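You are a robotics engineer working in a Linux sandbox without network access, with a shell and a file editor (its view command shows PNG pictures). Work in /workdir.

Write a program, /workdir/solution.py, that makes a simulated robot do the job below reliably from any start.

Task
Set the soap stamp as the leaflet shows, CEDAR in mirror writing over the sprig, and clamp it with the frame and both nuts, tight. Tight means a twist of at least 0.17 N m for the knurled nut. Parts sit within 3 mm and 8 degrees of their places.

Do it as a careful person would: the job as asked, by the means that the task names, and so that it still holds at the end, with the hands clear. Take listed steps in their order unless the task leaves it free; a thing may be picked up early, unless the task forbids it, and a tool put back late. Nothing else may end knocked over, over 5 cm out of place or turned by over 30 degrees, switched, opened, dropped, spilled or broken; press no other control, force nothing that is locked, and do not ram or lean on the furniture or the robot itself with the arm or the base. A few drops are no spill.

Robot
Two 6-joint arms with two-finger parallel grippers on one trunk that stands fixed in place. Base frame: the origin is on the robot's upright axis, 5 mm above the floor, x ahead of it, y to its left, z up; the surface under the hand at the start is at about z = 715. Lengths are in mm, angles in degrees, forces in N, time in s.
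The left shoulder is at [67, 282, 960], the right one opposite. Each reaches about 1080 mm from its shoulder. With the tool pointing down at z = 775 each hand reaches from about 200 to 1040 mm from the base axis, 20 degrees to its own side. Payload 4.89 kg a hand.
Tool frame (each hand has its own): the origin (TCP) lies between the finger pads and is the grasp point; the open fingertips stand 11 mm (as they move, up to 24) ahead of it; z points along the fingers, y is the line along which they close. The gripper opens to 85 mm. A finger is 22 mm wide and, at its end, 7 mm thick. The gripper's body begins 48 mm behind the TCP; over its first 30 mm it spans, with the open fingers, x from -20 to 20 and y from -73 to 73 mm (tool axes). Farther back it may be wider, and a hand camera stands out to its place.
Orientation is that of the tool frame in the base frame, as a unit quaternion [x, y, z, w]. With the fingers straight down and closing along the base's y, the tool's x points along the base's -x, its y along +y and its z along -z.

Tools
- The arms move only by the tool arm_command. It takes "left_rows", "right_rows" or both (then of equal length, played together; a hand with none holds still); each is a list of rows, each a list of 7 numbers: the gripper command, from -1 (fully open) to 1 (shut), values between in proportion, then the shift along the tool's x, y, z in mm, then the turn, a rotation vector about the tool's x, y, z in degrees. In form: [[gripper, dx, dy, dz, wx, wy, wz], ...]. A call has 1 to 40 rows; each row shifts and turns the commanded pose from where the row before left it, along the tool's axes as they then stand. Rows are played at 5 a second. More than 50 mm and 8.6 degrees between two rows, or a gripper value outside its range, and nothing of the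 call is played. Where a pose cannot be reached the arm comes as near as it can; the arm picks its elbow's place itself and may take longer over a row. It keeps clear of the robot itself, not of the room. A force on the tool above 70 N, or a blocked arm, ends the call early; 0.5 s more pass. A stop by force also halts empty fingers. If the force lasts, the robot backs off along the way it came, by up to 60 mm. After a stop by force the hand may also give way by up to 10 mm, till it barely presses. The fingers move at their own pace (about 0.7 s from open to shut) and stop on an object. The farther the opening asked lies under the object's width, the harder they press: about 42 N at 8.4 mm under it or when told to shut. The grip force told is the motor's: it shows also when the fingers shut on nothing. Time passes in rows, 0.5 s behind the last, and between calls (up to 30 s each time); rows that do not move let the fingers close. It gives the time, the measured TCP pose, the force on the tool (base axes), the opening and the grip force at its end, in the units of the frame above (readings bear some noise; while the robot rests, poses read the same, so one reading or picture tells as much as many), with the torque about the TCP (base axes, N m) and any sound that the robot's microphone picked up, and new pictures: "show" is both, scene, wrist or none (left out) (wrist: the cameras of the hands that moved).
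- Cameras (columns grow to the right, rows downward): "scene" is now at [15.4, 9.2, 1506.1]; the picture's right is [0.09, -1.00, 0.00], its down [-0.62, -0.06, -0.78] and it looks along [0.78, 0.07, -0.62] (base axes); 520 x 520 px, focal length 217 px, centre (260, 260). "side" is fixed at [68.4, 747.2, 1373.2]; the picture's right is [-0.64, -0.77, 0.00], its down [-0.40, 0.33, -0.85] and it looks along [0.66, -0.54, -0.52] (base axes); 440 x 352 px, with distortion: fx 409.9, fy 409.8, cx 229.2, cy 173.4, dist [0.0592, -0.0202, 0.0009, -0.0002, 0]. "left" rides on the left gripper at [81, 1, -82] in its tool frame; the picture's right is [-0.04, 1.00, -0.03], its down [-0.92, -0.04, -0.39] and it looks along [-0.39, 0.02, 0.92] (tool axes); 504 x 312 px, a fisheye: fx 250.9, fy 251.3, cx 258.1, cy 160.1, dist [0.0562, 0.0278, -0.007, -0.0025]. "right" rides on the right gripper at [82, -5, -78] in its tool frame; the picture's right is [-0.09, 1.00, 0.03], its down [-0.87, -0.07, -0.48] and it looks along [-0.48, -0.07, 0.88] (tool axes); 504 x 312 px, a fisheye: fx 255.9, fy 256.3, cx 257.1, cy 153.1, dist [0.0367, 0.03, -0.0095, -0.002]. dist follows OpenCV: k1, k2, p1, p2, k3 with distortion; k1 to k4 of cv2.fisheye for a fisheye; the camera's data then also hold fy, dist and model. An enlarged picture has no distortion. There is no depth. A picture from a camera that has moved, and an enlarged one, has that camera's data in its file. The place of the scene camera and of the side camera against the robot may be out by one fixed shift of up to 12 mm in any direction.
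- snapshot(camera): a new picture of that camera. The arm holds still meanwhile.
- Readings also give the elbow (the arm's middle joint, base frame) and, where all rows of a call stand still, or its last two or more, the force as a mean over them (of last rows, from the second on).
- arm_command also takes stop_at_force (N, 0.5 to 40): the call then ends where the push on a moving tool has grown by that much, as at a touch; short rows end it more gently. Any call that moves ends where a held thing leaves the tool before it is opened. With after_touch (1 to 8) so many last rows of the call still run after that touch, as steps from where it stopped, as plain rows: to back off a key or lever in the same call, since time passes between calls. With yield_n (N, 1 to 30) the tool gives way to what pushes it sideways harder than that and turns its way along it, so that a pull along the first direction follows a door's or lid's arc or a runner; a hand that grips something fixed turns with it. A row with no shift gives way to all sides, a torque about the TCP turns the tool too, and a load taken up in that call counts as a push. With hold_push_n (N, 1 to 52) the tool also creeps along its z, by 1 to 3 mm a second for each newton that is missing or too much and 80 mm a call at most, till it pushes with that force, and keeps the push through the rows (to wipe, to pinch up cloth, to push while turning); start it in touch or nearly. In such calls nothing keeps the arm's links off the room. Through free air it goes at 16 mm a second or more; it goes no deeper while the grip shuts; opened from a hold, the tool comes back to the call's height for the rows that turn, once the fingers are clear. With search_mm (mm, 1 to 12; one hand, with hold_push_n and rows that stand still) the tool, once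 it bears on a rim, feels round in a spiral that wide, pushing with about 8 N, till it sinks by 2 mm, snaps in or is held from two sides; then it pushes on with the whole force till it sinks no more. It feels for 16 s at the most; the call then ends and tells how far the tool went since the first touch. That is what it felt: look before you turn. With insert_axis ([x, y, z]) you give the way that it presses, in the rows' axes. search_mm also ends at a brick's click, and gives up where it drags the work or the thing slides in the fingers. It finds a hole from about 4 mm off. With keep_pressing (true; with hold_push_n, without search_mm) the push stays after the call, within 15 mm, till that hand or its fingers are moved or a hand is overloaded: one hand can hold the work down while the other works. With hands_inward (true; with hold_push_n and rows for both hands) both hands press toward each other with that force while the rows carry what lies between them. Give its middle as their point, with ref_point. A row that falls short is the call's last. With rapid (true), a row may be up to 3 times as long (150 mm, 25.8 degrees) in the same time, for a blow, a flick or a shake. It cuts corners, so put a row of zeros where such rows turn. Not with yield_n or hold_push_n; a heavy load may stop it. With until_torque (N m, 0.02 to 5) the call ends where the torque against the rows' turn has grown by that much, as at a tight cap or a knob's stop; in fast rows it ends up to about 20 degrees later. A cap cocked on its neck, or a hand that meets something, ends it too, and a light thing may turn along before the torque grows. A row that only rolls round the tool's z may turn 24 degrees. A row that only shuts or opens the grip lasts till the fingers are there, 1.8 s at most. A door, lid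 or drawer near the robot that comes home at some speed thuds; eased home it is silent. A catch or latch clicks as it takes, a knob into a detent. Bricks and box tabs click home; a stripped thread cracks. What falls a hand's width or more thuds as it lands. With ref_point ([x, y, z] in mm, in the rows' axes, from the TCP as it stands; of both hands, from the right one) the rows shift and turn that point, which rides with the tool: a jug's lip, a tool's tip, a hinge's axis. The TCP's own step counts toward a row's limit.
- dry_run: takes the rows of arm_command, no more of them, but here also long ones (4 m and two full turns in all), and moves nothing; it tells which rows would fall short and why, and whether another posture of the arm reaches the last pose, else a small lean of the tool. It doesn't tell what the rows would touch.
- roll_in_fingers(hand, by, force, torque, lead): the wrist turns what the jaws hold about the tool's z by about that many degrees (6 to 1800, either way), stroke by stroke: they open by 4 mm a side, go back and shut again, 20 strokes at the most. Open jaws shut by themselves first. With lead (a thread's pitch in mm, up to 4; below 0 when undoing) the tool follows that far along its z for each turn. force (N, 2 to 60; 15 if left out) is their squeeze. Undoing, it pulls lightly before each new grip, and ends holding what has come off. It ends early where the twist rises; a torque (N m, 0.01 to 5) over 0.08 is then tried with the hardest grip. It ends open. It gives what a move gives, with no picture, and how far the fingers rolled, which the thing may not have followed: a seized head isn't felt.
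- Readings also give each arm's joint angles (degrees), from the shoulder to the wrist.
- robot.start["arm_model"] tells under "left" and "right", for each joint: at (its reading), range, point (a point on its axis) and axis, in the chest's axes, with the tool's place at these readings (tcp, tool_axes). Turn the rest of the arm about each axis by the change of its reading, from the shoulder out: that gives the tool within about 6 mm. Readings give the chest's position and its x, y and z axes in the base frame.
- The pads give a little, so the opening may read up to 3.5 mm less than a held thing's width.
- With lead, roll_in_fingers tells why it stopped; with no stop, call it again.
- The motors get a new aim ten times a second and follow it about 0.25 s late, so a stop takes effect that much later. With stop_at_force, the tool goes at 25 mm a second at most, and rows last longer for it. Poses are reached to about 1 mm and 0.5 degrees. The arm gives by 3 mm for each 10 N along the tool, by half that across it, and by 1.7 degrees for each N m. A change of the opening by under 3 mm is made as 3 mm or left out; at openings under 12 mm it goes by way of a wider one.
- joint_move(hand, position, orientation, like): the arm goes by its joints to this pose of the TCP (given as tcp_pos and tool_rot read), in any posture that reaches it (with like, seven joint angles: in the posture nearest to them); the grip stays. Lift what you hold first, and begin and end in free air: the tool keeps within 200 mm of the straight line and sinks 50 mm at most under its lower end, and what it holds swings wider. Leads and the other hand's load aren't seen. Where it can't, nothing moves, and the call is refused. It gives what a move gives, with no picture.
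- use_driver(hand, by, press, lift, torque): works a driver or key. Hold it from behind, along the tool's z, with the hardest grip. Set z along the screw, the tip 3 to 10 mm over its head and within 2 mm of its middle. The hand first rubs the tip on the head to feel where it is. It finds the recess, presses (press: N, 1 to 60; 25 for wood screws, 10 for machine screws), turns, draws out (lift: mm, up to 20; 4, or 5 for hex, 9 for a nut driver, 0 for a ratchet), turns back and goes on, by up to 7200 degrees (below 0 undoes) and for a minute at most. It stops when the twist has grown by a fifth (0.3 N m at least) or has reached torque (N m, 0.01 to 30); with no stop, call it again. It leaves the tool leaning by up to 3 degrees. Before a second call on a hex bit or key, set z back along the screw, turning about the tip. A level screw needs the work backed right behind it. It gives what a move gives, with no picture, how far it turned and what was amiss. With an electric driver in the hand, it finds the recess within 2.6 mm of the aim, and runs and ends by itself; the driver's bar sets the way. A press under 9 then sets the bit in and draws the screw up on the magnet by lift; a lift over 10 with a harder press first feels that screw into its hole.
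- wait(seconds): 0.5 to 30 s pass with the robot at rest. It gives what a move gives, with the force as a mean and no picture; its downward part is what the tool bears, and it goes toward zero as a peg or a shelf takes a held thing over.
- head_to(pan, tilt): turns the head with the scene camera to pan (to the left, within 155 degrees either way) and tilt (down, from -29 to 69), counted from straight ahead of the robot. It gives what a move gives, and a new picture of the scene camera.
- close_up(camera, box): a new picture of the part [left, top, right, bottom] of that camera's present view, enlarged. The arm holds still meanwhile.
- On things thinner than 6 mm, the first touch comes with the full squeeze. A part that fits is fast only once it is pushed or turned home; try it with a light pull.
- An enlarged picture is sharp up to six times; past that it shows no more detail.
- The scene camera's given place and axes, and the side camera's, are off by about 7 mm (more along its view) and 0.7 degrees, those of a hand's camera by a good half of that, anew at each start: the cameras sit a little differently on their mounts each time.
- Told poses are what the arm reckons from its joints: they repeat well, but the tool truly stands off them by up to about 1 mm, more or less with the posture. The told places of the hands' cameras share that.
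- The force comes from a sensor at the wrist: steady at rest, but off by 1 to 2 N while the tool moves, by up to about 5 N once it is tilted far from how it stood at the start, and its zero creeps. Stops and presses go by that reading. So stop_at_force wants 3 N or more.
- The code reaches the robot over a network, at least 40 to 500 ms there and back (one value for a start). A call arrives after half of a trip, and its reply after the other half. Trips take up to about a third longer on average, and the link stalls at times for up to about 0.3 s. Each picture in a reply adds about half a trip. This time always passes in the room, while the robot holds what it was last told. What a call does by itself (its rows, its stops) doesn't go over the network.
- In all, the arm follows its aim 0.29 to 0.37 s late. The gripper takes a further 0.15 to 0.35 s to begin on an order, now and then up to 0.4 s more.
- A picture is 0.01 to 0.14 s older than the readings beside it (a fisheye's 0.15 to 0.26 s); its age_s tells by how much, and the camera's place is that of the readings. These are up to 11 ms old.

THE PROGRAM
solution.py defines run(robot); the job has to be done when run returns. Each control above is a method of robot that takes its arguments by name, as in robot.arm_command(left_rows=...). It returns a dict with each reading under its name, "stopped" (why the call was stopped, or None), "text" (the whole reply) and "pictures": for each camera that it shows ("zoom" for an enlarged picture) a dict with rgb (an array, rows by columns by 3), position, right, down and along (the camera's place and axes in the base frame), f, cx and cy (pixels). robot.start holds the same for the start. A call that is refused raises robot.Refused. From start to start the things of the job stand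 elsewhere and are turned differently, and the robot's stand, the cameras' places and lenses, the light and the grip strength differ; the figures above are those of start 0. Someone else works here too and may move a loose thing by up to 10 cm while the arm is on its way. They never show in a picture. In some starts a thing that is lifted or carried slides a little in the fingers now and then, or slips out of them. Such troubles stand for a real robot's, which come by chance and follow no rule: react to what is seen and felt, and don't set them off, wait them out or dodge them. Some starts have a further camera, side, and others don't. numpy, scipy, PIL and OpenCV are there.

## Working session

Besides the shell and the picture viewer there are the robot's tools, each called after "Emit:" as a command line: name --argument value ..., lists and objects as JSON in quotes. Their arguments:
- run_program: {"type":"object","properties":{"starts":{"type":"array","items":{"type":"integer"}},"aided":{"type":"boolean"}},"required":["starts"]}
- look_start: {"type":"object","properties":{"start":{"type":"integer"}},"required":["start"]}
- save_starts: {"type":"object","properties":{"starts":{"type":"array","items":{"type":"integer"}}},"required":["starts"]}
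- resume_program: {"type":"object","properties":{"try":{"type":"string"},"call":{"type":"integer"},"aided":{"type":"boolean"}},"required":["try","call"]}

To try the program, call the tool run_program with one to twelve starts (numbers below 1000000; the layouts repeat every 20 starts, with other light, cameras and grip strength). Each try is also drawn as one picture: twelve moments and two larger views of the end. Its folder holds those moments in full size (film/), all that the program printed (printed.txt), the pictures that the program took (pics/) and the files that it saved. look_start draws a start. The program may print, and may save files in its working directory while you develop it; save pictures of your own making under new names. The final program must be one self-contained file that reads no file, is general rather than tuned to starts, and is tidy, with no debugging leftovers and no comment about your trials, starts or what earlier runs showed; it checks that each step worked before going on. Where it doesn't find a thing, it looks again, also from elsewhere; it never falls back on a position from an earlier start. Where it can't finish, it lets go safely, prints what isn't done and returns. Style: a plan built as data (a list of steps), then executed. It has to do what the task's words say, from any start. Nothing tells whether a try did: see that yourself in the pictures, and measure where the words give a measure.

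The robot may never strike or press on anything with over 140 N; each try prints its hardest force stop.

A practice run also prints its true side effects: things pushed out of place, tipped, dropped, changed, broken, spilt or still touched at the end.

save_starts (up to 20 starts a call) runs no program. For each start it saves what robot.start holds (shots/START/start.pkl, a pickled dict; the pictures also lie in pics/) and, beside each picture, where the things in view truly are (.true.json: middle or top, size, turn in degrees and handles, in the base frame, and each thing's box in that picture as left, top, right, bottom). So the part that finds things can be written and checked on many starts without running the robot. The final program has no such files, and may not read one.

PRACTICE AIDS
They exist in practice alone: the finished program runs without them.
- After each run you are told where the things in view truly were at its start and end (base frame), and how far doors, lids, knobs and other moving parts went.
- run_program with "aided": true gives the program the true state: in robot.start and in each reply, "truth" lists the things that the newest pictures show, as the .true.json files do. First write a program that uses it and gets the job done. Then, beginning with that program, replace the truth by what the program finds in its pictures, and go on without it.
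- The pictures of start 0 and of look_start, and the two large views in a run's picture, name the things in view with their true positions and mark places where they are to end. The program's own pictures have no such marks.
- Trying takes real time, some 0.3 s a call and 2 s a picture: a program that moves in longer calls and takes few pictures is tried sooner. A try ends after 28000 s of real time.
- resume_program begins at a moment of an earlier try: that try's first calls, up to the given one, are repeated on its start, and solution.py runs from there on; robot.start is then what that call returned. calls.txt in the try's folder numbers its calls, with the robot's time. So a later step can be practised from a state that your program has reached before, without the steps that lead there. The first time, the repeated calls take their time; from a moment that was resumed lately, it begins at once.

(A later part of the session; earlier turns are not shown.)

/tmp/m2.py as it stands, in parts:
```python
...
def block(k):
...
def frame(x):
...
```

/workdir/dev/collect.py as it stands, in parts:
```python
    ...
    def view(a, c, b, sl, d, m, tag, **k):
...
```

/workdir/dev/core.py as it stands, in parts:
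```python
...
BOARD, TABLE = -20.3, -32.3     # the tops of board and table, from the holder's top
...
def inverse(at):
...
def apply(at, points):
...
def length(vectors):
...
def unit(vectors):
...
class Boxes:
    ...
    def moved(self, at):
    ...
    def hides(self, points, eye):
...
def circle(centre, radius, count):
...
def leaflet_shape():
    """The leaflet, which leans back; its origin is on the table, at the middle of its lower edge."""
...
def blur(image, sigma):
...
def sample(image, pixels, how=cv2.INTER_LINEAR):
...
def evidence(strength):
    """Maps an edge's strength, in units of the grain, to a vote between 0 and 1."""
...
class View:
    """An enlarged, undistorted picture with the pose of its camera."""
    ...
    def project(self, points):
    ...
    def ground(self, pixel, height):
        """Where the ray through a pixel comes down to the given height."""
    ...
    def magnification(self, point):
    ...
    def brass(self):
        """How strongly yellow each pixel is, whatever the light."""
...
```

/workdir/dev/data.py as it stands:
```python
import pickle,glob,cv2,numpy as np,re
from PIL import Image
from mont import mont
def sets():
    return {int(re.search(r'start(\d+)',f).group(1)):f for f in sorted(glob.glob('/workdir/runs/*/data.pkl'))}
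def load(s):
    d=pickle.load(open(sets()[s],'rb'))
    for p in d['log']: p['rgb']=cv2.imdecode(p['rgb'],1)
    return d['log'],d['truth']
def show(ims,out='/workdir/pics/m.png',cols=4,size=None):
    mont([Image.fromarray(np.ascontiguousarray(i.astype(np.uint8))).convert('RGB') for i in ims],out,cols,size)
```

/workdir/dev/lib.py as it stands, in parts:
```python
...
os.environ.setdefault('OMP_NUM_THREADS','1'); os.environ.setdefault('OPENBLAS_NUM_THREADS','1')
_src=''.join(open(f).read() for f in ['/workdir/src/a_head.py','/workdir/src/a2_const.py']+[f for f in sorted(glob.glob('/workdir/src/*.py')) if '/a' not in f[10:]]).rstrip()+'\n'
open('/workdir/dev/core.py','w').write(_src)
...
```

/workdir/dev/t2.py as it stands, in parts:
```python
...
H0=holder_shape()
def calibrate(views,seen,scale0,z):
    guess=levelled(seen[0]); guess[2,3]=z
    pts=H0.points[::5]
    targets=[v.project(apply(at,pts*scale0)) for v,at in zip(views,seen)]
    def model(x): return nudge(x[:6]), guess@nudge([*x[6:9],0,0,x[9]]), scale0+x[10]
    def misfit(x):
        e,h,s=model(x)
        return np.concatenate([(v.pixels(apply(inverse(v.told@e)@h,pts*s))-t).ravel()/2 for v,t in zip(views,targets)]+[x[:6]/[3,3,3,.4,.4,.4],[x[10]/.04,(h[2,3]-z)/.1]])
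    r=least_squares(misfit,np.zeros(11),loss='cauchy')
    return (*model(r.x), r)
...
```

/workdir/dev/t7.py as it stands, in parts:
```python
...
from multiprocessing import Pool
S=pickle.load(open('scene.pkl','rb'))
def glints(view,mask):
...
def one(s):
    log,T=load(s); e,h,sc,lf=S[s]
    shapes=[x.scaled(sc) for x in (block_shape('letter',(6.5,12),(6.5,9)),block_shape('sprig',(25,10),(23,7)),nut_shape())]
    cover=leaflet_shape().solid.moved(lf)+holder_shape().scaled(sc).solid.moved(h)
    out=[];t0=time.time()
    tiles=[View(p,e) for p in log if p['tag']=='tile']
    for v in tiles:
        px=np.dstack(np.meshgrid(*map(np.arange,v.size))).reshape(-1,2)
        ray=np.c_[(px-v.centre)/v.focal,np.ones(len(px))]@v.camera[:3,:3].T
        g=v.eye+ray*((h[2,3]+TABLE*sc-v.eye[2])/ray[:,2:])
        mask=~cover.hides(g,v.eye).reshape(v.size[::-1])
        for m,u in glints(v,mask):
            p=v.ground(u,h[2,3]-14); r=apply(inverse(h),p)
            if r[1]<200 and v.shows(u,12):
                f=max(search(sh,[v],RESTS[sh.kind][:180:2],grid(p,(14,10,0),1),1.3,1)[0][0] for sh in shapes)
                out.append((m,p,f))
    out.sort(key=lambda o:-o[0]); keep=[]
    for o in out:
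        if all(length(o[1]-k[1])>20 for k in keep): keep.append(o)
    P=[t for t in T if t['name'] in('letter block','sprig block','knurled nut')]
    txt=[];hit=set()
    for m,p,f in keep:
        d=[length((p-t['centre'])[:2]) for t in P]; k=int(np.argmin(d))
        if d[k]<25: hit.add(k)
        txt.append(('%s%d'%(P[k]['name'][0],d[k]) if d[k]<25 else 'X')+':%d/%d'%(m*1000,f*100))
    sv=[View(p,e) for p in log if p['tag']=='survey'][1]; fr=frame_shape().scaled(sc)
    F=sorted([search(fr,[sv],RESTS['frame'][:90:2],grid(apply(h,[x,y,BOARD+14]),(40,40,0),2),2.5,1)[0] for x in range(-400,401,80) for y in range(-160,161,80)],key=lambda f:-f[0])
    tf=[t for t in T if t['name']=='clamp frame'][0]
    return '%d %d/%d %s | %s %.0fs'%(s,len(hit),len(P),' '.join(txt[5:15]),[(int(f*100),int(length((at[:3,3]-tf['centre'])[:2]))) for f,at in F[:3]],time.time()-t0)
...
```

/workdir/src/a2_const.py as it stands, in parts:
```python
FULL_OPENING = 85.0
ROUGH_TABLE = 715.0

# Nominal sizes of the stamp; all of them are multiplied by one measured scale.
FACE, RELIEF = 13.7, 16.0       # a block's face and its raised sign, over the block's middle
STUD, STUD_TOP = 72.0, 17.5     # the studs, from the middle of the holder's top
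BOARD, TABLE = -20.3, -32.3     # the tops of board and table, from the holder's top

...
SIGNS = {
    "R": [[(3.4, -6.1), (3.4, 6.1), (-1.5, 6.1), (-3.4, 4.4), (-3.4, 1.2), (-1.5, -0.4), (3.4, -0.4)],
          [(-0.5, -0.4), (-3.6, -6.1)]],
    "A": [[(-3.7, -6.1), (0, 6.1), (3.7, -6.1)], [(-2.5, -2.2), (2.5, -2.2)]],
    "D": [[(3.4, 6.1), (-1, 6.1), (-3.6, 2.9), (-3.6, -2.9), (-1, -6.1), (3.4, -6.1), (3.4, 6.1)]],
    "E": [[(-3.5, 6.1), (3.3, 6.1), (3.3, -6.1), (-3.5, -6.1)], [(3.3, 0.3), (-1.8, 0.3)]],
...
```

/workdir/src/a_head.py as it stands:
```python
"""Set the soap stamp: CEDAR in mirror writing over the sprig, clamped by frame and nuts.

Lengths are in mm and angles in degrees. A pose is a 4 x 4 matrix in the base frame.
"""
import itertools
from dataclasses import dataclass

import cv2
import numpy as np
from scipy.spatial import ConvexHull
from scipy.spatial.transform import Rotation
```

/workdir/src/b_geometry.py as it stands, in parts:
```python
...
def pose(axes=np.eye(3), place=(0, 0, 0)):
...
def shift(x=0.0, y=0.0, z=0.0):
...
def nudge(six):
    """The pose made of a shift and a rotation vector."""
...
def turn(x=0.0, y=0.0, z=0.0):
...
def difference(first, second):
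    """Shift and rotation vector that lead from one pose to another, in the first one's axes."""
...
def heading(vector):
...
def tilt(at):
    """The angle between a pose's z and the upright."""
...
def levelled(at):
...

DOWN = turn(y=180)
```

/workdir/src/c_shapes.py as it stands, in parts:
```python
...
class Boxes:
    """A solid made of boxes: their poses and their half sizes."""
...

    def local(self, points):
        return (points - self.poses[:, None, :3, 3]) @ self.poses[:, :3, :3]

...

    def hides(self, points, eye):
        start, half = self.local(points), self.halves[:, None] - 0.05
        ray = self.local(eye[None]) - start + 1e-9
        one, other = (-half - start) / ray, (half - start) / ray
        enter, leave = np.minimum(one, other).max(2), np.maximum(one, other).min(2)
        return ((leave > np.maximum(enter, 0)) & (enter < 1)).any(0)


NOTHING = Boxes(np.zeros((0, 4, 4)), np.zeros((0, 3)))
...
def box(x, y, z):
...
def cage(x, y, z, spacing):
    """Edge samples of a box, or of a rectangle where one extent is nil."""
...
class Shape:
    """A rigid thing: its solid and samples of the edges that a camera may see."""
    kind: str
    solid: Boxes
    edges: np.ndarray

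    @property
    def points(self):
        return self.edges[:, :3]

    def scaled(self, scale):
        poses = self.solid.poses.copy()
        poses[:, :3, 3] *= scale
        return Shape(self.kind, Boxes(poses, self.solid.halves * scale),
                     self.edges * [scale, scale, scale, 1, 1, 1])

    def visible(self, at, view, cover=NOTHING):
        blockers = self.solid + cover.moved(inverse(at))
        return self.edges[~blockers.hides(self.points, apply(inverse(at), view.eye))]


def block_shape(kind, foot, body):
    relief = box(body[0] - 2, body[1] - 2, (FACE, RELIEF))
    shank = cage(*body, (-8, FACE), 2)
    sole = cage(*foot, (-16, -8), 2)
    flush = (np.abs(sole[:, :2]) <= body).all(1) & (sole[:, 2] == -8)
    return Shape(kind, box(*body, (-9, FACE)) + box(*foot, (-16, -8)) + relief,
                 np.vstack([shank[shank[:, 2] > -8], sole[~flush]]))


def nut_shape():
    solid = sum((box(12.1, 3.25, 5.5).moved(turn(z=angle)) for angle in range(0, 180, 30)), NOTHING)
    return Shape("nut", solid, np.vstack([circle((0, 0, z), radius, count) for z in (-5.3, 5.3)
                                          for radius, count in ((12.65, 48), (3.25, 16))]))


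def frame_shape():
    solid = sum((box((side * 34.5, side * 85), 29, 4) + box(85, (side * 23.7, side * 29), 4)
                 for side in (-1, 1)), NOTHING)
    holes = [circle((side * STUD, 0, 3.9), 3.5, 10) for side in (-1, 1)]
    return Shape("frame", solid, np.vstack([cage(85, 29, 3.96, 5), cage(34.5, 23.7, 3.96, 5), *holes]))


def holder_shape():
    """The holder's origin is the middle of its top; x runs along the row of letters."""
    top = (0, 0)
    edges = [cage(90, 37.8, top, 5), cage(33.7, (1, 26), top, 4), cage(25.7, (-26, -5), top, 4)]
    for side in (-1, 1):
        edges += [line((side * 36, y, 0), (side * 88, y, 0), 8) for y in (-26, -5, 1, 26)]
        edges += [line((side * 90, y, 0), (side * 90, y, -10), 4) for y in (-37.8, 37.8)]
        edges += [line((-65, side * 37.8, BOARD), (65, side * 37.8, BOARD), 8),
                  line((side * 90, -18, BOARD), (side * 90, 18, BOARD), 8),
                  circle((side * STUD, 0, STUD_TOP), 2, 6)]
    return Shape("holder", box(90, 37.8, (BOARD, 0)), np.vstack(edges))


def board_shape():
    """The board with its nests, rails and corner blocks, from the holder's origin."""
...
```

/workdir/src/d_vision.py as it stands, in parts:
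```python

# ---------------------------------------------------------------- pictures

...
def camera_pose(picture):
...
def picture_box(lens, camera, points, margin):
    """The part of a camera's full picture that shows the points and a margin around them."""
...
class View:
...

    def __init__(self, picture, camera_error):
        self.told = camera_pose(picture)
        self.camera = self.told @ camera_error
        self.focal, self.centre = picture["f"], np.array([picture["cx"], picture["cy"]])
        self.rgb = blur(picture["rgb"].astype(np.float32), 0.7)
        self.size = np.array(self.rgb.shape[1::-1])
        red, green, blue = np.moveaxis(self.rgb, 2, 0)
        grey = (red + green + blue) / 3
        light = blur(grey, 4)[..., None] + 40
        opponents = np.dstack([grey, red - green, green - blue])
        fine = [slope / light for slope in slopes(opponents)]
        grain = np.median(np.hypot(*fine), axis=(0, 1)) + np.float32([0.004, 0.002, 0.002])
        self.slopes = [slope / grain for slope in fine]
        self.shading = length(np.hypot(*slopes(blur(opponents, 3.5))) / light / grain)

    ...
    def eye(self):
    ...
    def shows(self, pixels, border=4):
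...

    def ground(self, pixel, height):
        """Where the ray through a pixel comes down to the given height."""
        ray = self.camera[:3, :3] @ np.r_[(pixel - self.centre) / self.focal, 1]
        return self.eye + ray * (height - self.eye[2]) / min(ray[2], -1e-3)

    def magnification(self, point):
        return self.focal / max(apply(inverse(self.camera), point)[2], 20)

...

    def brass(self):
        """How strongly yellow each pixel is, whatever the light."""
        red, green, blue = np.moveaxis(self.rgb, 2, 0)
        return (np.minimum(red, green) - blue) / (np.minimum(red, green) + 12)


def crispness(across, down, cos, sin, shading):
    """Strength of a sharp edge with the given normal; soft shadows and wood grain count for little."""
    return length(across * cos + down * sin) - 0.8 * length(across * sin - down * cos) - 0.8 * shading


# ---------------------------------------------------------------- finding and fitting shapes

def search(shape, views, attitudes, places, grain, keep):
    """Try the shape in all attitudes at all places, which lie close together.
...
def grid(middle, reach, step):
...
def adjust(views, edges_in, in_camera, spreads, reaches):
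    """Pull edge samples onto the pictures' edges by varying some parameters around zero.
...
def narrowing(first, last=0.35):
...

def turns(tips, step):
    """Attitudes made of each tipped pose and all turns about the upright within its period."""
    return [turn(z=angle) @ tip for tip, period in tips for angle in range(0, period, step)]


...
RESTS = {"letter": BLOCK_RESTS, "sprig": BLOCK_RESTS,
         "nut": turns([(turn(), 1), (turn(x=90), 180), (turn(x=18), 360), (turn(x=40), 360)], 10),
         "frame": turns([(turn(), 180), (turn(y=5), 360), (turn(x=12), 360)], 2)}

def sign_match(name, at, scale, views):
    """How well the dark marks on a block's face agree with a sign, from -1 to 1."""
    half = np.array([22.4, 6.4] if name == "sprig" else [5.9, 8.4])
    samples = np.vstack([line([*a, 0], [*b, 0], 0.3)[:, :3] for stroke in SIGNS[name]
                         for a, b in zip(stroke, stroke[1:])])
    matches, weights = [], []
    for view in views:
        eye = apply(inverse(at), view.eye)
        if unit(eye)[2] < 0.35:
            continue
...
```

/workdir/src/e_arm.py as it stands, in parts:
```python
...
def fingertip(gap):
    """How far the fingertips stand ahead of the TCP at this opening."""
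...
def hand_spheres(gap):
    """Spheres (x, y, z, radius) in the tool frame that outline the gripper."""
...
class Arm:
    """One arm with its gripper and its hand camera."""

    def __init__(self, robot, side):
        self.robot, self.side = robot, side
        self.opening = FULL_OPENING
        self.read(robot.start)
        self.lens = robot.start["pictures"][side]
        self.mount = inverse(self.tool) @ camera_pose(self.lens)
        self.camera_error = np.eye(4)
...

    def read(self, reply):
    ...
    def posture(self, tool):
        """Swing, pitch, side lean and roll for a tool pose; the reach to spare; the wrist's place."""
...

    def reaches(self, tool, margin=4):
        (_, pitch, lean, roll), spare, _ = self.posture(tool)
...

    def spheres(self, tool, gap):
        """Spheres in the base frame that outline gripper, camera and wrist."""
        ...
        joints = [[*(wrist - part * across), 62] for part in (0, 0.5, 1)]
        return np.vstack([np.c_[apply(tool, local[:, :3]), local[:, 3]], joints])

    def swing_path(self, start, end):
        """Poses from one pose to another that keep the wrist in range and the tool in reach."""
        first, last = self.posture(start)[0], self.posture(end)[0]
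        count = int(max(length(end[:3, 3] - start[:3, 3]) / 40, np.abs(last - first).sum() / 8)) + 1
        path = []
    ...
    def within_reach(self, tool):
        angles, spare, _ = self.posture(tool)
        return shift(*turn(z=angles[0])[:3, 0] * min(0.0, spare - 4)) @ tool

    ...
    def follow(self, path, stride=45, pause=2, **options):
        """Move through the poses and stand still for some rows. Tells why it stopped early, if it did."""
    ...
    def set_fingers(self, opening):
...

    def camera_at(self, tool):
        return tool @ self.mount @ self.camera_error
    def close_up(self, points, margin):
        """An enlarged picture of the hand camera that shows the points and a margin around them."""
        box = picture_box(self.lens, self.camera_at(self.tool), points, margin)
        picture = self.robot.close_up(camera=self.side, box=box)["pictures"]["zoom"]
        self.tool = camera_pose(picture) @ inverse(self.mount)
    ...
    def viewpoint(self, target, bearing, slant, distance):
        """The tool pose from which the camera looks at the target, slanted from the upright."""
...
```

```bash
cd /workdir/dev && cat > t8.py <<'E'
from lib import *
from scipy import ndimage
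S=pickle.load(open('scene.pkl','rb'))
def glint(view):
    z=view.magnification(view.ground(view.size/2,730))
    b=view.brass()
    back=cv2.medianBlur(np.clip(b*160+80,0,255).astype(np.uint8),2*int(30*z)+1)/160-.5
    edges=blur(evidence(length(np.hypot(*view.slopes))-view.shading),3*z)
    return (np.clip((b-back)/.25,0,1)*np.clip((edges-.15)/.25,0,1)).astype(np.float32)
ims=[]
for s in sorted(sets()):
    log,T=load(s); e,h,sc,lf=S[s]
    cover=leaflet_shape().solid.moved(lf)
    tiles=[View(p,e) for p in log if p['tag']=='tile']
    X,Y=np.meshgrid(np.arange(-560,560,1.5),np.arange(220,-240,-1.5))
    G=apply(h,np.dstack([X,Y,X*0+TABLE*sc]))
    m=np.max([sample(glint(v),v.project(G)) for v in tiles],0)*~cover.hides(G.reshape(-1,3),tiles[0].eye).reshape(X.shape)
    m2=cv2.morphologyEx(cv2.morphologyEx(m,cv2.MORPH_CLOSE,np.ones((3,3))),cv2.MORPH_OPEN,np.ones((4,4)))
    lab,n=ndimage.label(m2>.4)
    P=[t for t in T if t['name'] in('letter block','sprig block','knurled nut')]
    out=[]
    for k in range(1,n+1):
        g=G[lab==k]; w=m2[lab==k].sum()*2.25
        ray=unit(tiles[0].eye-g.mean(0)); p=g.mean(0)+ray/ray[2]*20
        d=[length((p-t['centre'])[:2]) for t in P]; j=int(np.argmin(d))
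        if w>60: out.append((w,('%s%d'%(P[j]['name'][0],d[j]) if d[j]<25 else 'X')+':%d'%w))
    print(s,' '.join(o[1] for o in sorted(out,reverse=True)))
    im=np.dstack([m*255,m2*255,(m2>.4)*255]).astype(np.uint8).copy()
    for t in P:
        r=apply(inverse(h),t['centre']); cv2.circle(im,(int((r[0]+560)/1.5),int((220-r[1])/1.5)),4,(0,255,0),-1)
    cv2.putText(im,str(s),(5,25),0,1,(255,255,0),2); ims.append(im)
show(ims,cols=3,size=600)
E
time python t8.py
```

```text
1 X:1515 X:1022 l3:717 s15:639 X:600 X:558 X:490 k17:358 X:354 X:345 l20:328 l23:288 X:270 l9:262 X:256 l11:178 X:169 X:159 l11:147 X:133 X:130 X:127 X:117 X:114 X:106 X:105 X:92 X:90 X:88 X:81 X:81 X:69 X:66 X:64 X:60 X:60
2 X:1059 s10:637 l3:449 s19:388 l20:346 k10:345 X:286 l10:282 l16:281 l17:258 l24:249 X:231 X:228 X:197 l10:144 X:144 X:113 X:79
3 X:1958 l21:732 k21:721 l7:622 k6:541 X:400 l11:294 X:254 X:236 l8:216 l8:168 X:166 s24:159 l22:150 X:130 X:119 l21:116 X:84 X:73
4 X:3621 l3:668 k17:589 l7:531 X:497 l4:440 X:388 X:356 X:256 l16:226 X:214 l13:194 X:162 l12:153 X:129 X:118 X:71 X:66
5 X:958 X:833 l2:622 s10:600 l4:529 X:486 k16:341 X:334 l18:327 l13:284 l18:282 X:266 X:233 X:216 s13:207 k24:205 l12:199 l11:172 X:171 l11:168 X:156 X:139 X:130 X:100 X:84 X:80 X:60
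6 k20:618 X:521 l4:498 l17:300 X:280 l10:252 s3:209 l7:166 X:152 k21:123 l10:113 l13:109 l15:109 l20:67
9 s12:1263 X:857 l4:766 l3:755 l3:722 l4:653 l9:597 X:520 X:273 X:220 k15:188 X:169 X:139 X:132 X:114 X:82
10 s3:1458 l4:836 l3:745 k16:620 k10:540 X:496 X:356 X:338 X:313 l18:311 l10:245 X:240 l15:164 l11:148 X:98 l12:81 X:67 X:61
12 s11:765 l5:441 k13:417 X:400 l10:366 X:362 k9:303 l9:290 X:223 l17:214 l12:185 X:180 l12:175 l11:164 X:162 l15:159 X:138 X:131 X:104 X:104 X:102 X:101 X:98 X:77 X:64 X:64
13 k19:720 k6:605 s10:589 l5:540 s15:372 l5:356 l13:282 l12:252 X:216 l20:211 l13:205 X:188 l13:122 X:117 X:111 l13:111 X:92 X:90 X:76 X:62
15 l2:630 s16:628 l3:529 l7:505 k15:476 l6:436 s15:413 k7:390 X:330 l7:239 X:148 X:132 X:118 l11:99 X:79 X:77 X:67
16 X:1272 s9:755 k5:719 X:565 l5:497 k8:409 X:360 X:356 X:337 X:305 X:282 X:279 l20:267 l12:255 l21:254 l11:237 X:219 X:208 l20:200 l14:190 X:179 X:161 l14:157 X:142 X:138 l12:126 X:117 X:115 X:100 X:96 X:87 X:82 X:80 X:70 X:70 X:63 X:61 X:60
18 s1:1432 l2:652 l22:575 k15:564 l8:533 k4:500 X:431 l15:342 l14:311 l14:153 X:149 X:137 X:125 X:69 X:68 l16:61
19 X:1550 l4:616 l4:589 l5:589 X:515 X:384 X:368 l16:258 k13:247 l13:205 k13:203 X:187 X:153 X:139 X:128 X:94 X:92 X:77 X:63 l19:61
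real	0m8.448s
user	0m7.559s
sys	0m0.381s
```

View /workdir/pics/m.png

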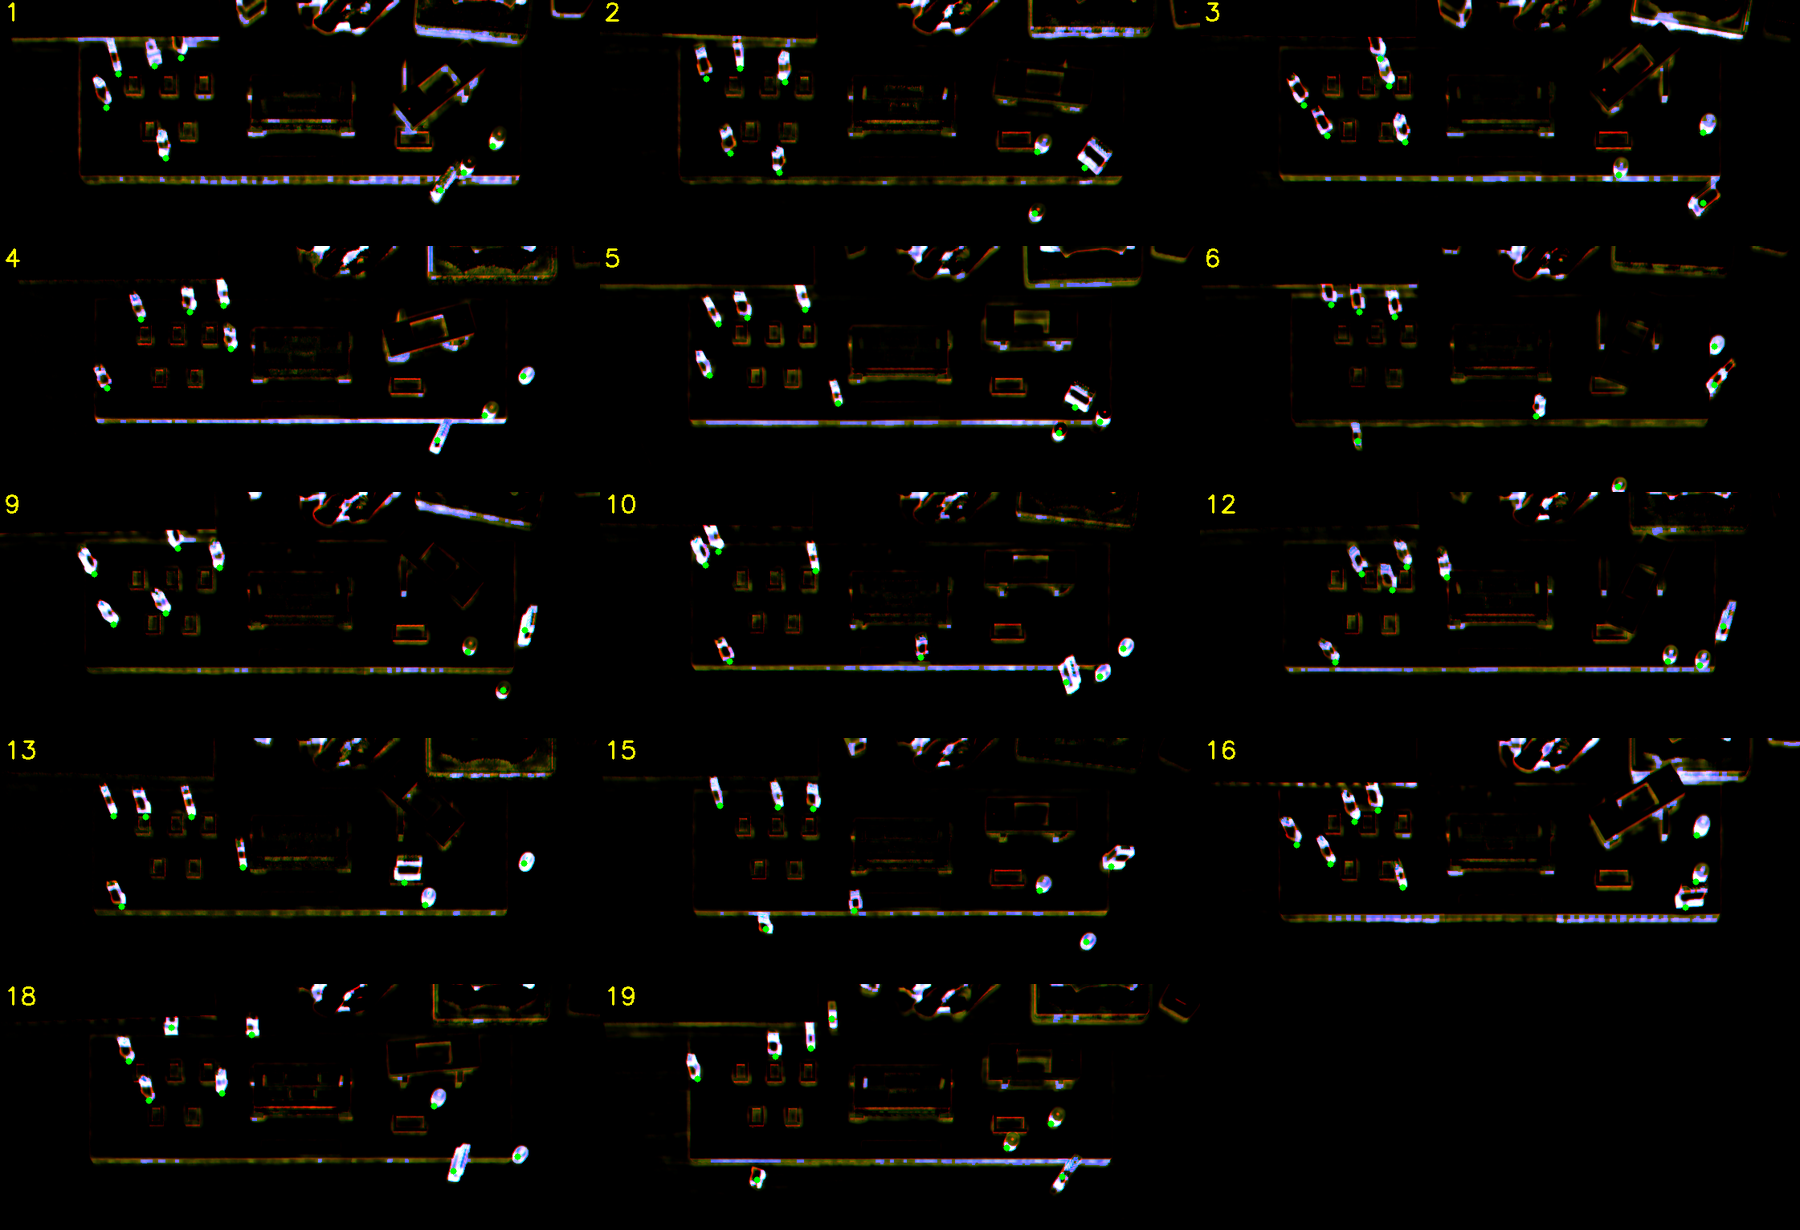

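```bash
cd /workdir && cat > src/a_head.py <<'E'
"""Set the soap stamp: CEDAR in mirror writing over the sprig, clamped by the frame and both nuts.

Things are found by matching models of their edges to enlarged pictures. Each move of a part is
chosen among many grips by reach and clearance, and each step is checked before the next.
Lengths are in mm and angles in degrees. A pose is a 4 x 4 matrix, by default in the base frame.
"""
import itertools
from dataclasses import dataclass
from functools import cache

import cv2
import numpy as np
from scipy.ndimage import median_filter
from scipy.optimize import least_squares
from scipy.spatial.transform import Rotation
E
python - <<'E'
s=open('src/a2_const.py').read()
s=s.replace("BOARD, TABLE = -20.3","POCKET = 8.0                    # depth of the holder's pockets, and the frame's thickness\nBOARD, TABLE = -20.3")
s+='''

class Mishap(Exception):
    """Something went wrong that a fresh look and another try may mend."""
'''
open('src/a2_const.py','w').write(s)

s=open('src/c_shapes.py').read()
s=s.replace('''    def local(self, points):''','''    def near(self, point, radius):
        close = length(np.maximum(np.abs(self.local(point[None])[:, 0]) - self.halves, 0)) < radius
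        return Boxes(self.poses[close], self.halves[close])

    def local(self, points):''')
s=s.replace('''    def hides(self''','''    def clearance(self, spheres):
        return (self.distance(spheres[:, :3]) - spheres[:, 3]).min()

    def hides(self''')
s=s.replace('''    """A rigid thing: its solid and samples of the edges that a camera may see."""
    kind: str
    solid: Boxes
    edges: np.ndarray
''','''    """A rigid thing: its solid, samples of its edges and the pairs of faces that fingers may hold.

    A pair of faces is (turn about z, distance between them, half width, bottom, top).
    """
    kind: str
    solid: Boxes
    edges: np.ndarray
    faces: tuple = ()
''')
s=s.replace('''                     self.edges * [scale, scale, scale, 1, 1, 1])''','''                     self.edges * [scale, scale, scale, 1, 1, 1],
                     tuple((angle, *np.multiply(sizes, scale)) for angle, *sizes in self.faces))''')
s=s.replace('''    return Shape(kind, box(*body, (-9, FACE)) + box(*foot, (-16, -8)) + relief,
                 np.vstack([shank[shank[:, 2] > -8], sole[~flush]]))''','''    return Shape(kind, box(*body, (-9, FACE)) + box(*foot, (-16, -8)) + relief,
                 np.vstack([shank[shank[:, 2] > -8], sole[~flush]]),
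                 ((0, 2 * body[1], body[0], -8, FACE), (90, 2 * body[0], body[1], -8, FACE)))''')
s=s.replace('''    return Shape("nut", solid, np.vstack([circle((0, 0, z), radius, count) for z in (-5.3, 5.3)
                                          for radius, count in ((12.65, 48), (3.25, 16))]))''','''    rims = [circle((0, 0, z), radius, count) for z in (-5.3, 5.3) for radius, count in ((12.65, 48), (3.25, 16))]
    return Shape("nut", solid, np.vstack(rims), tuple((angle, 25, 2, -5.5, 5.5) for angle in range(0, 180, 20)))''')
s=s.replace('''cage(34.5, 23.7, 3.96, 5), *holes]))''','''cage(34.5, 23.7, 3.96, 5), *holes]),
                 ((0, 58, 85, -4, 4),))''')
s=s.replace('''    return Shape("holder", box(90, 37.8, (BOARD, 0)), np.vstack(edges))
''','''        solid += (box(90, (side * 26, side * 37.8), wall) + box((side * 33.7, side * 90), (0, 27), wall)
                  + box((side * 25.7, side * 90), (-27, 0), wall)
                  + box(2.5, 2.5, (0, STUD_TOP)).moved(shift(x=side * STUD)))
    return Shape("holder", solid, np.vstack(edges))

''')
s=s.replace('''    top = (0, 0)
''','''    top, wall = (0, 0), (BOARD, 0)
    solid = box(90, 37.8, (BOARD, -POCKET)) + box(90, (-5, 1), wall)
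''')
s=s.rstrip()+'''


HOLDER, LEAFLET = holder_shape(), leaflet_shape()
KIT = ((block_shape("letter", (6.5, 12), (6.5, 9)), 5), (block_shape("sprig", (25, 10), (23, 7)), 1),
       (nut_shape(), 2), (frame_shape(), 1))


@dataclass(eq=False)
class Thing:
    """A shape at a pose. A block has no name until its sign is read; a set part has a seat."""
    shape: Shape
    at: np.ndarray
    name: str = None
    seat: np.ndarray = None

    @property
    def place(self):
        return self.at[:3, 3]

    @property
    def points(self):
        return apply(self.at, self.shape.points)

    @property
    def solid(self):
        return self.shape.solid.moved(self.at)


def solid_of(things):
    return sum((thing.solid for thing in things), NOTHING)
'''
open('src/c_shapes.py','w').write(s)

s=open('src/d_vision.py').read()
a=s.index("    def ground(self"); b=s.index("    def magnification")
s=s[:a]+s[b:]
a=s.index("    def brass(self"); b=s.index("def crispness")
s=s[:a]+'''    def brass(self, zoom):
        """How much each pixel looks like brass: yellower than its surroundings and near sharp edges."""
        yellow, blue = self.rgb[..., :2].min(2), self.rgb[..., 2]
        tint = np.clip(80 + 160 * (yellow - blue) / (yellow + 12), 0, 255)
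        around = cv2.medianBlur(tint.astype(np.uint8), 2 * int(30 * zoom) + 1)
        sharp = blur(evidence(length(np.hypot(*self.slopes)) - self.shading), 5 * zoom)
        return np.clip((tint - around) / 40, 0, 1) * np.clip((sharp - 0.1) / 0.2, 0, 1)


'''+s[b:]
s=s.replace('''

# ---------------------------------------------------------------- finding''','''

class Glints:
    """A map over the table of the brass that one view shows and that nothing known explains."""
    CELL, HALF = 2.0, np.array([680, 400])

    def __init__(self, view, table):
        self.table, self.eye = table, apply(inverse(table), view.eye)
        x, y = np.meshgrid(*(np.arange(-half, half, self.CELL) for half in self.HALF))
        ground = apply(table, np.dstack([x, y, 0 * x]))
        pixels = view.project(ground)
        zoom = view.magnification(ground.reshape(-1, 3)[length(pixels - view.centre).argmin()])
        brass = sample(view.brass(min(zoom, 3)), pixels)
        bands = median_filter(brass, size=(1, 55))
        self.map = np.maximum(brass - bands, 0) * np.interp(y, [170, 210, 300], [1, 0.35, 0])

    def strike(self, points):
        """Strikes out what lies behind these points as the camera sees them."""
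        rays = apply(inverse(self.table), points) - self.eye
        ground = self.eye + rays * self.eye[2] / np.maximum(-rays[:, 2:], 20)
        outline = cv2.convexHull(np.round((ground[:, :2] + self.HALF) / self.CELL).astype(np.int32))
        cv2.fillConvexPoly(self.map, outline, 0)
        cv2.polylines(self.map, [outline], True, 0, 5)

    def strongest(self):
        """The strength of the strongest glint, and points down the camera's ray to it."""
        _, strength, _, cell = cv2.minMaxLoc(cv2.GaussianBlur(self.map, (0, 0), 3.5, sigmaY=6))
        ground = np.r_[np.multiply(cell, self.CELL) - self.HALF, 0]
        return strength, apply(self.table, ground + np.outer(np.arange(100, 0, -1) / self.eye[2], self.eye - ground))


# ---------------------------------------------------------------- finding''')
s=s.replace('''def turns(tips, step):''','''def locate(shapes, views, attitudes, places, grain, keep=4, **options):
    """The thing that matches the views best among these shapes, and the share of its edges seen."""
    fits = [(shape, *fit(shape, at, views, 1.2 * grain, **options)) for shape in shapes
            for _, at in search(shape, views, attitudes or RESTS[shape.kind], places, grain, keep)]
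    shape, at, share = max(fits, key=lambda item: item[2])
    return Thing(shape, at), share


def scan(shape, view, attitudes, middles, reach, grain):
    """The best (score, pose) within reach of each of the middles that the view shows, best first."""
    found = [search(shape, [view], attitudes, grid(middle, (reach, reach, 0), 0.8 * grain), grain, 1)[0]
             for middle in middles if view.shows(view.project(middle))]
    return sorted(found, key=lambda item: -item[0])


def turns(tips, step):''')
s=s.replace('''

def sign_match(''','''ANY_WAY = [pose(axes) for axes in Rotation.random(5000, random_state=0).as_matrix()]


def around(at, spread, step):
    """Level attitudes whose heading lies near that of a pose."""
    return [turn(z=heading(at[:3, 0]) + angle) for angle in np.arange(-spread, spread + 1, step)]


def settled(thing):
    """The thing's pose with the noise taken out where it lies flat; a nut's y is made level."""
    at = thing.at.copy()
    upright = np.abs(at[2, :3]).argmax()
    axis = at[:3, upright] * np.sign(at[2, upright])
    if axis[2] > np.cos(np.radians(1 if thing.shape.kind == "frame" else 3)):
        at[:3, :3] = turn(*np.degrees(np.cross(axis, UP)))[:3, :3] @ at[:3, :3]
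    if thing.shape.kind in ("nut", "frame") and at[2, 2] < 0:
        at = at @ turn(x=180)
    return at @ turn(z=heading(at[2])) if thing.shape.kind == "nut" else at


def sign_match(''')
s+='''

def read_sign(block, scale, views):
    """Names a block by its sign and turns its pose the right way round, where the sign is clear."""
    names = ["sprig"] if block.shape.kind == "sprig" else [name for name in SIGNS if name != "sprig"]
    readings = sorted((sign_match(name, block.at @ turn(z=angle), scale, views), name, angle)
                      for name in names for angle in (0, 180))
    match, name, angle = readings[-1]
    if tilt(block.at) < 45 and match > max(0.55, readings[-2][0] + 0.06):
        block.name, block.at = name, block.at @ turn(z=angle)


def calibrate(sightings, height=None):
    """Solves a hand camera's mounting error, the holder's pose and its scale from views of the holder.

    The sighting that agrees least is left out. The height, where given, is the one felt by touch.
    """
    guess = levelled(sightings[0][1].at)
    lift, firmness = (0, 0.01) if height is None else (height - guess[2, 3], 100)

    def unpack(values):
        return nudge(values[:6]), guess @ nudge([*values[6:9], 0, 0, values[9]]), 1 + values[10]

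    def misfit(values, chosen):
        error, holder, scale = unpack(values)
        seen = [view.pixels(apply(inverse(view.told @ error) @ holder, HOLDER.points * scale))
                - view.project(thing.points) for view, thing in chosen]
        return np.r_[np.ravel(seen) / 6, values[:3] / 3, values[3:6] / 0.4, (values[8] - lift) * firmness]

    solutions = [least_squares(misfit, np.zeros(11), args=(chosen,))
                 for chosen in itertools.combinations(sightings, len(sightings) - 1)]
    best = min(solutions, key=lambda solution: solution.cost)
    if best.cost > 60:
        raise Mishap("the views of the holder disagree")
    return unpack(best.x)
'''
open('src/d_vision.py','w').write(s)
s=open('src/b_geometry.py').read()
s=s.replace("DOWN = turn(y=180)\n","UP = np.array([0.0, 0.0, 1.0])\nDOWN = turn(y=180)\n")
open('src/b_geometry.py','w').write(s)

s=open('src/e_arm.py').read()
a=s.index("    def reaches("); b=s.index("    def spheres(")
s=s[:a]+'''    def strain(self, tool):
        """How awkward a tool pose is; infinite where it is out of reach."""
        slant = 180 - tilt(tool)
        if slant > 66:
            return np.inf
        (_, _, _, roll), spare, _ = self.posture(tool)
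        if not SPARE_REACH < spare < 560 or abs(roll) > 164:
            return np.inf
        return slant / 100 + (slant / 70) ** 2 + 4 / (spare + 2) + 0.1 * (roll / 160) ** 2

'''+s[b:]
s=s.replace("min(0.0, spare - 4)","min(0.0, spare - SPARE_REACH)")
s=s.replace('''    def swing_path(''','''    def fingers(self):
        """The solid of the fingers as they stand now."""
        tip, half = fingertip(self.gap), self.gap / 2
        finger = (box(11.5, (half, half + 8), (tip - 38, tip + 0.5)) + box(8, (half, half + 15), (tip - 38, tip - 7))
                  + box(20, (half - 4, half + 42), (tip - 90, tip - 36)))
        return (finger + finger.moved(turn(z=180))).moved(self.tool)

    def swing_path(''')
s=s.replace("        self.opening = FULL_OPENING\n","        self.opening = FULL_OPENING\n        self.load = None\n")
s=s.replace('''        return np.vstack([np.c_[apply(tool, local[:, :3]), local[:, 3]], joints])''','''        return np.vstack([np.c_[apply(tool, local[:, :3]), local[:, 3]], joints])

    def outline(self, tool):
        """The spheres of the hand as it is now, with the thing that it holds."""
        carried = apply(tool, self.load.points[::3]) if self.load else np.zeros((0, 3))
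        return np.vstack([self.spheres(tool, max(self.gap, self.opening)), np.pad(carried, ((0, 0), (0, 1)))])''')
s=s.replace('''"""One arm with its gripper and its hand camera."""''','''"""One arm with its gripper and its hand camera. Its load is a thing in the tool frame."""''')
s=s.rstrip()+'''


class Head:
    """The scene camera."""

    def __init__(self, robot):
        self.robot, self.lens, self.camera_error = robot, robot.start["pictures"]["scene"], np.eye(4)

    def face(self, point):
        ray = point - self.lens["position"]
        dip = np.degrees(np.arctan2(-ray[2], length(ray[:2])))
        self.lens = self.robot.head_to(pan=float(heading(ray)), tilt=float(dip))["pictures"]["scene"]

    def close_up(self, points, margin):
        part = picture_box(self.lens, camera_pose(self.lens) @ self.camera_error, points, margin)
        return View(self.robot.close_up(camera="scene", box=part)["pictures"]["zoom"], self.camera_error)
'''
s=s.replace("        box = picture_box(self.lens, self.camera_at","        part = picture_box(self.lens, self.camera_at").replace("box=box)","box=part)")
open('src/e_arm.py','w').write(s)
s=open('src/a2_const.py').read()
s=s.replace("ROUGH_TABLE = 715.0\n","ROUGH_TABLE = 715.0\nSPARE_REACH = 3.0\nTWIST = 0.26                    # N m for the nuts, safely over the 0.17 that counts as tight\n")
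open('src/a2_const.py','w').write(s)
E
cat > src/f_bench.py <<'E'


# ---------------------------------------------------------------- the bench

class Bench:
    """What is known of the bench, and the ways of looking at it and moving over it."""

    def __init__(self, robot):
        self.arms = [Arm(robot, side) for side in ("left", "right")]
        self.head = Head(robot)
        self.table = shift(z=ROUGH_TABLE)
        self.scale, self.shapes = 1.0, {}
        self.holder = self.board = self.leaflet = None
        self.parts = []

    def things(self, without=None):
        return [thing for thing in (self.holder, self.board, self.leaflet, *self.parts)
                if thing not in (None, without)]

    def seated(self):
        return [part for part in self.parts if part.seat is not None]

    def obstacles(self, without=None):
        """All solids: the table, the known things and the room taken by what stands behind the board."""
        ground = box(2000, 2000, (-100, 0))
        if self.board:
            ground += box((0, 800), (175, 500), (0, 50)) + box((0, 800), (200, 500), (0, 115))
        return ground.moved(self.table) + solid_of(self.things(without))

    def travel(self, arm, goal):
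        """Takes the tool to the goal over the lowest clear way; the other arm makes room first."""
        if goal is not arm.rest:
            self.park(*(other for other in self.arms if other is not arm))
        solid, ways = self.obstacles(), []
        for height, back in ((70, 0), (95, 0), (120, 0), (150, 0), (190, 0), (190, 70), (250, 140)):
            first, last = (arm.within_reach(shift(-back, 0, max(self.table[2, 3] + height - end[2, 3], 0)) @ end)
                           for end in (arm.tool, goal))
            path = [first, *arm.swing_path(first, last)]
            ways.append((min(solid.clearance(arm.outline(tool)) for tool in path), path))
            if ways[-1][0] > (14 if arm.load else 45):
                break
        stopped = arm.follow(max(ways, key=lambda way: way[0])[1] + [goal], 30 if arm.load else 45, pause=3)
        if stopped:
            raise Mishap(f"the {arm.side} arm was stopped on its way ({stopped})")

    def park(self, *arms):
        for arm in arms:
            if length(arm.tool[:3, 3] - arm.rest[:3, 3]) > 30:
                self.travel(arm, arm.rest)

    def nearest_arm(self, point):
        return min(self.arms, key=lambda arm: length(arm.base - point))

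    def look(self, arm, target, margin, bearing=0, slant=25, distance=200, aside=0):
        """A view of the target from the wanted direction, or from the nearest one that is safe."""
        ahead = heading(target - arm.base)
        aim = target + aside * turn(z=ahead)[:3, 1]
        solid = self.obstacles() + box(2000, 2000, (0, 50)).moved(self.table)
        for straighter, flatter, farther in sorted(itertools.product(range(4), range(5), range(6)), key=sum):
            tool = arm.viewpoint(aim, ahead + bearing * (1 - straighter / 4), slant + 8 * flatter,
                                 distance + 25 * farther)
            if arm.strain(tool) < 1.2 and solid.clearance(arm.outline(tool)) > 15:
                self.travel(arm, tool)
                arm.open_wide()
                return arm.close_up(target, margin)
        raise Mishap("there is no safe place to look from")

    def find_holder(self):
        """Finds holder and leaflet roughly with the scene camera, turning the head where needed."""
        shapes = [HOLDER.scaled(scale) for scale in SCALES]
        for pan, distance in ((0, 800), (0, 600), (25, 750), (-25, 750)):
            middle = apply(turn(z=pan), [distance, 0, ROUGH_TABLE - TABLE])
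            self.head.face(middle)
            hits = scan(shapes[2], self.head.close_up(middle, 400), around(turn(z=-90), 45, 3),
                        grid(middle, (300, 400, 0), 100), 52, 2.5)
            for _, at in hits[:3]:
                self.holder, share = locate(shapes, [self.head.close_up(at[:3, 3], 150)], around(at, 4, 2),
                                            grid(at[:3, 3], (25, 15, 0), 1), 2, 1, spreads=(10, 10, 1, 1, 1, 3))
                if share > 0.6:
                    return self.lay_out()
        self.holder = None
        raise Mishap("the holder is not in sight")

    def lay_out(self):
        """Places board and table under the holder and finds the leaflet behind them."""
        level = levelled(self.holder.at)
        self.board = Thing(board_shape().scaled(self.scale), level)
        self.table = level @ shift(z=TABLE * self.scale)
        view = self.head.close_up(apply(self.table, [0, 200, 100]), 680)
        middles = apply(self.table, grid([0, 200, 0], (480, 60, 0), 60))
        self.leaflet = Thing(LEAFLET, scan(LEAFLET, view, around(level, 12, 3), middles, 36, 5)[0][1])
        self.leaflet.at, _ = fit(LEAFLET, self.leaflet.at, [view, self.head.close_up(self.leaflet.points, 30)], 6,
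                                 (20, 20, 0.01, 1, 0.01, 5), axes=level)

    def sight_holder(self, arm):
        """Views of the holder from all round, each with the holder as that view alone shows it."""
        sightings, at = [], self.holder.at
        for stand in ((0, 25, 290, 0), (-80, 25, 220, 0), (0, 42, 250, 100), (0, 12, 250, -100), (80, 25, 220, 0)):
            view = self.look(arm, at[:3, 3], 115 if sightings else 150, *stand)
            thing, share = locate([HOLDER.scaled(scale) for scale in SCALES], [view], around(at, 4, 1),
                                  grid(at[:3, 3], (45, 45, 0), 1), 2, 2, spreads=(10, 10, 20, 1, 1, 3))
            if share > 0.6:
                sightings.append((view, thing))
                at = sightings[0][1].at
        if len(sightings) < 4:
            raise Mishap(f"the {arm.side} camera does not show the holder well")
        return sightings

    def feel_holder(self, arm, at, scale):
        """The height of the holder's top, felt with shut fingers between a stud and the pockets."""
        spot = min(apply(at, np.array([[-52, 0, 0], [52, 0, 0]]) * scale), key=lambda point: length(point - arm.base))
        for lean in range(0, 40, 4):
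            axes = turn(z=heading(at[:3, 1])) @ turn(y=-lean) @ DOWN
            tool = shift(*spot) @ axes @ shift(x=-8 if lean else 0, z=-fingertip(0))
            if arm.posture(tool)[1] > 15:
                break
        arm.set_fingers(0)
        self.travel(arm, shift(z=22) @ tool)
        if not arm.follow([shift(z=-15) @ tool], stride=1.2, pause=0, stop_at_force=5):
            raise Mishap("the holder is not felt where it is seen")
        return arm.spheres(arm.tool, 0)[:, 2].min()

    def measure(self):
        """Measures the holder's pose and size and, by it, the errors of all three cameras."""
        self.park(*self.arms)
        self.find_holder()
        poses, scales = [], []
        for arm in self.arms:
            sightings = self.sight_holder(arm)
            height = self.feel_holder(arm, *calibrate(sightings)[1:])
            arm.camera_error, at, scale = calibrate(sightings, height)
            poses.append(at)
            scales.append(scale)
            self.scale = np.mean(scales)
            self.holder = Thing(HOLDER.scaled(self.scale), levelled(np.mean(poses, 0)))
        self.shapes = {shape.kind: shape.scaled(self.scale) for shape, _ in KIT}
        self.park(*self.arms)
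        self.correct_head()
        self.lay_out()

    def correct_head(self):
        holder, at = self.holder.shape, self.holder.at
        views = [self.head.close_up(apply(at, [x, 0, 0]), 200) for x in (0, -300, 300)]
        seen, _ = locate([holder], views[:1], around(at, 0, 1), grid(at[:3, 3], (60, 50, 0), 1), 2, 1,
                         spreads=(10, 10, 0.1, 0.1, 0.1, 1))
        rough = inverse(views[0].told) @ shift(*at[:3, 3] - seen.place) @ views[0].camera
        edges = np.vstack([holder.visible(at, views[0]), board_shape().scaled(self.scale).edges])
        values, _ = adjust(views, lambda v, view: edges, lambda v, view: inverse(view.told @ rough @ nudge(v)) @ at,
                           (15, 15, 15, 1, 1, 1), narrowing(4, 0.8))
        self.head.camera_error = rough @ nudge(values)

    def missing(self):
        """The kinds of part of which not all are found."""
        return [shape.kind for shape, count in KIT if sum(part.shape.kind == shape.kind for part in self.parts) < count]

    def inspect(self, spot, kinds):
        """Looks closely at a spot and notes the new part there, if there is one of these kinds."""
        arm, large = self.nearest_arm(spot), kinds == ["frame"]
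        views = [self.look(arm, spot, 125 if large else 58, bearing, slant, 250 if large else 200)
                 for bearing, slant in ((-60, 35), (0, 15), (60, 35))]
        places = grid(spot, (26, 26, 18), 1.2)
        places = places[solid_of(part for part in self.parts).near(spot, 50).distance(places) > 3]
        shapes, cover = [self.shapes[kind] for kind in kinds], solid_of(self.parts).near(spot, 120)
        part, share = locate(shapes, views, None, places, 2.2 if large else 1.3, cover=cover)
        if 0.42 < share < 0.7:
            part, share = max((part, share), locate(shapes, views, ANY_WAY, grid(part.place, (14, 14, 12), 1.5), 2, 16,
                                                    cover=cover), key=lambda item: item[1])
        if share < 0.64:
            return None
        part.at = settled(part)
        if part.shape.kind in ("letter", "sprig"):
            read_sign(part, self.scale, views)
        else:
            part.name = part.shape.kind
        self.parts.append(part)
        return part

    def overviews(self, by_hand):
        """Views that cover the table, from the head or from the hands."""
        if not by_hand:
            self.park(*self.arms)
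            return [self.head.close_up(apply(self.table, [x, -40, 0]), 215) for x in (-420, -140, 140, 420)]
        spots = apply(self.table, [[x, y, 0] for x in range(-440, 441, 220) for y in (-170, 70)])
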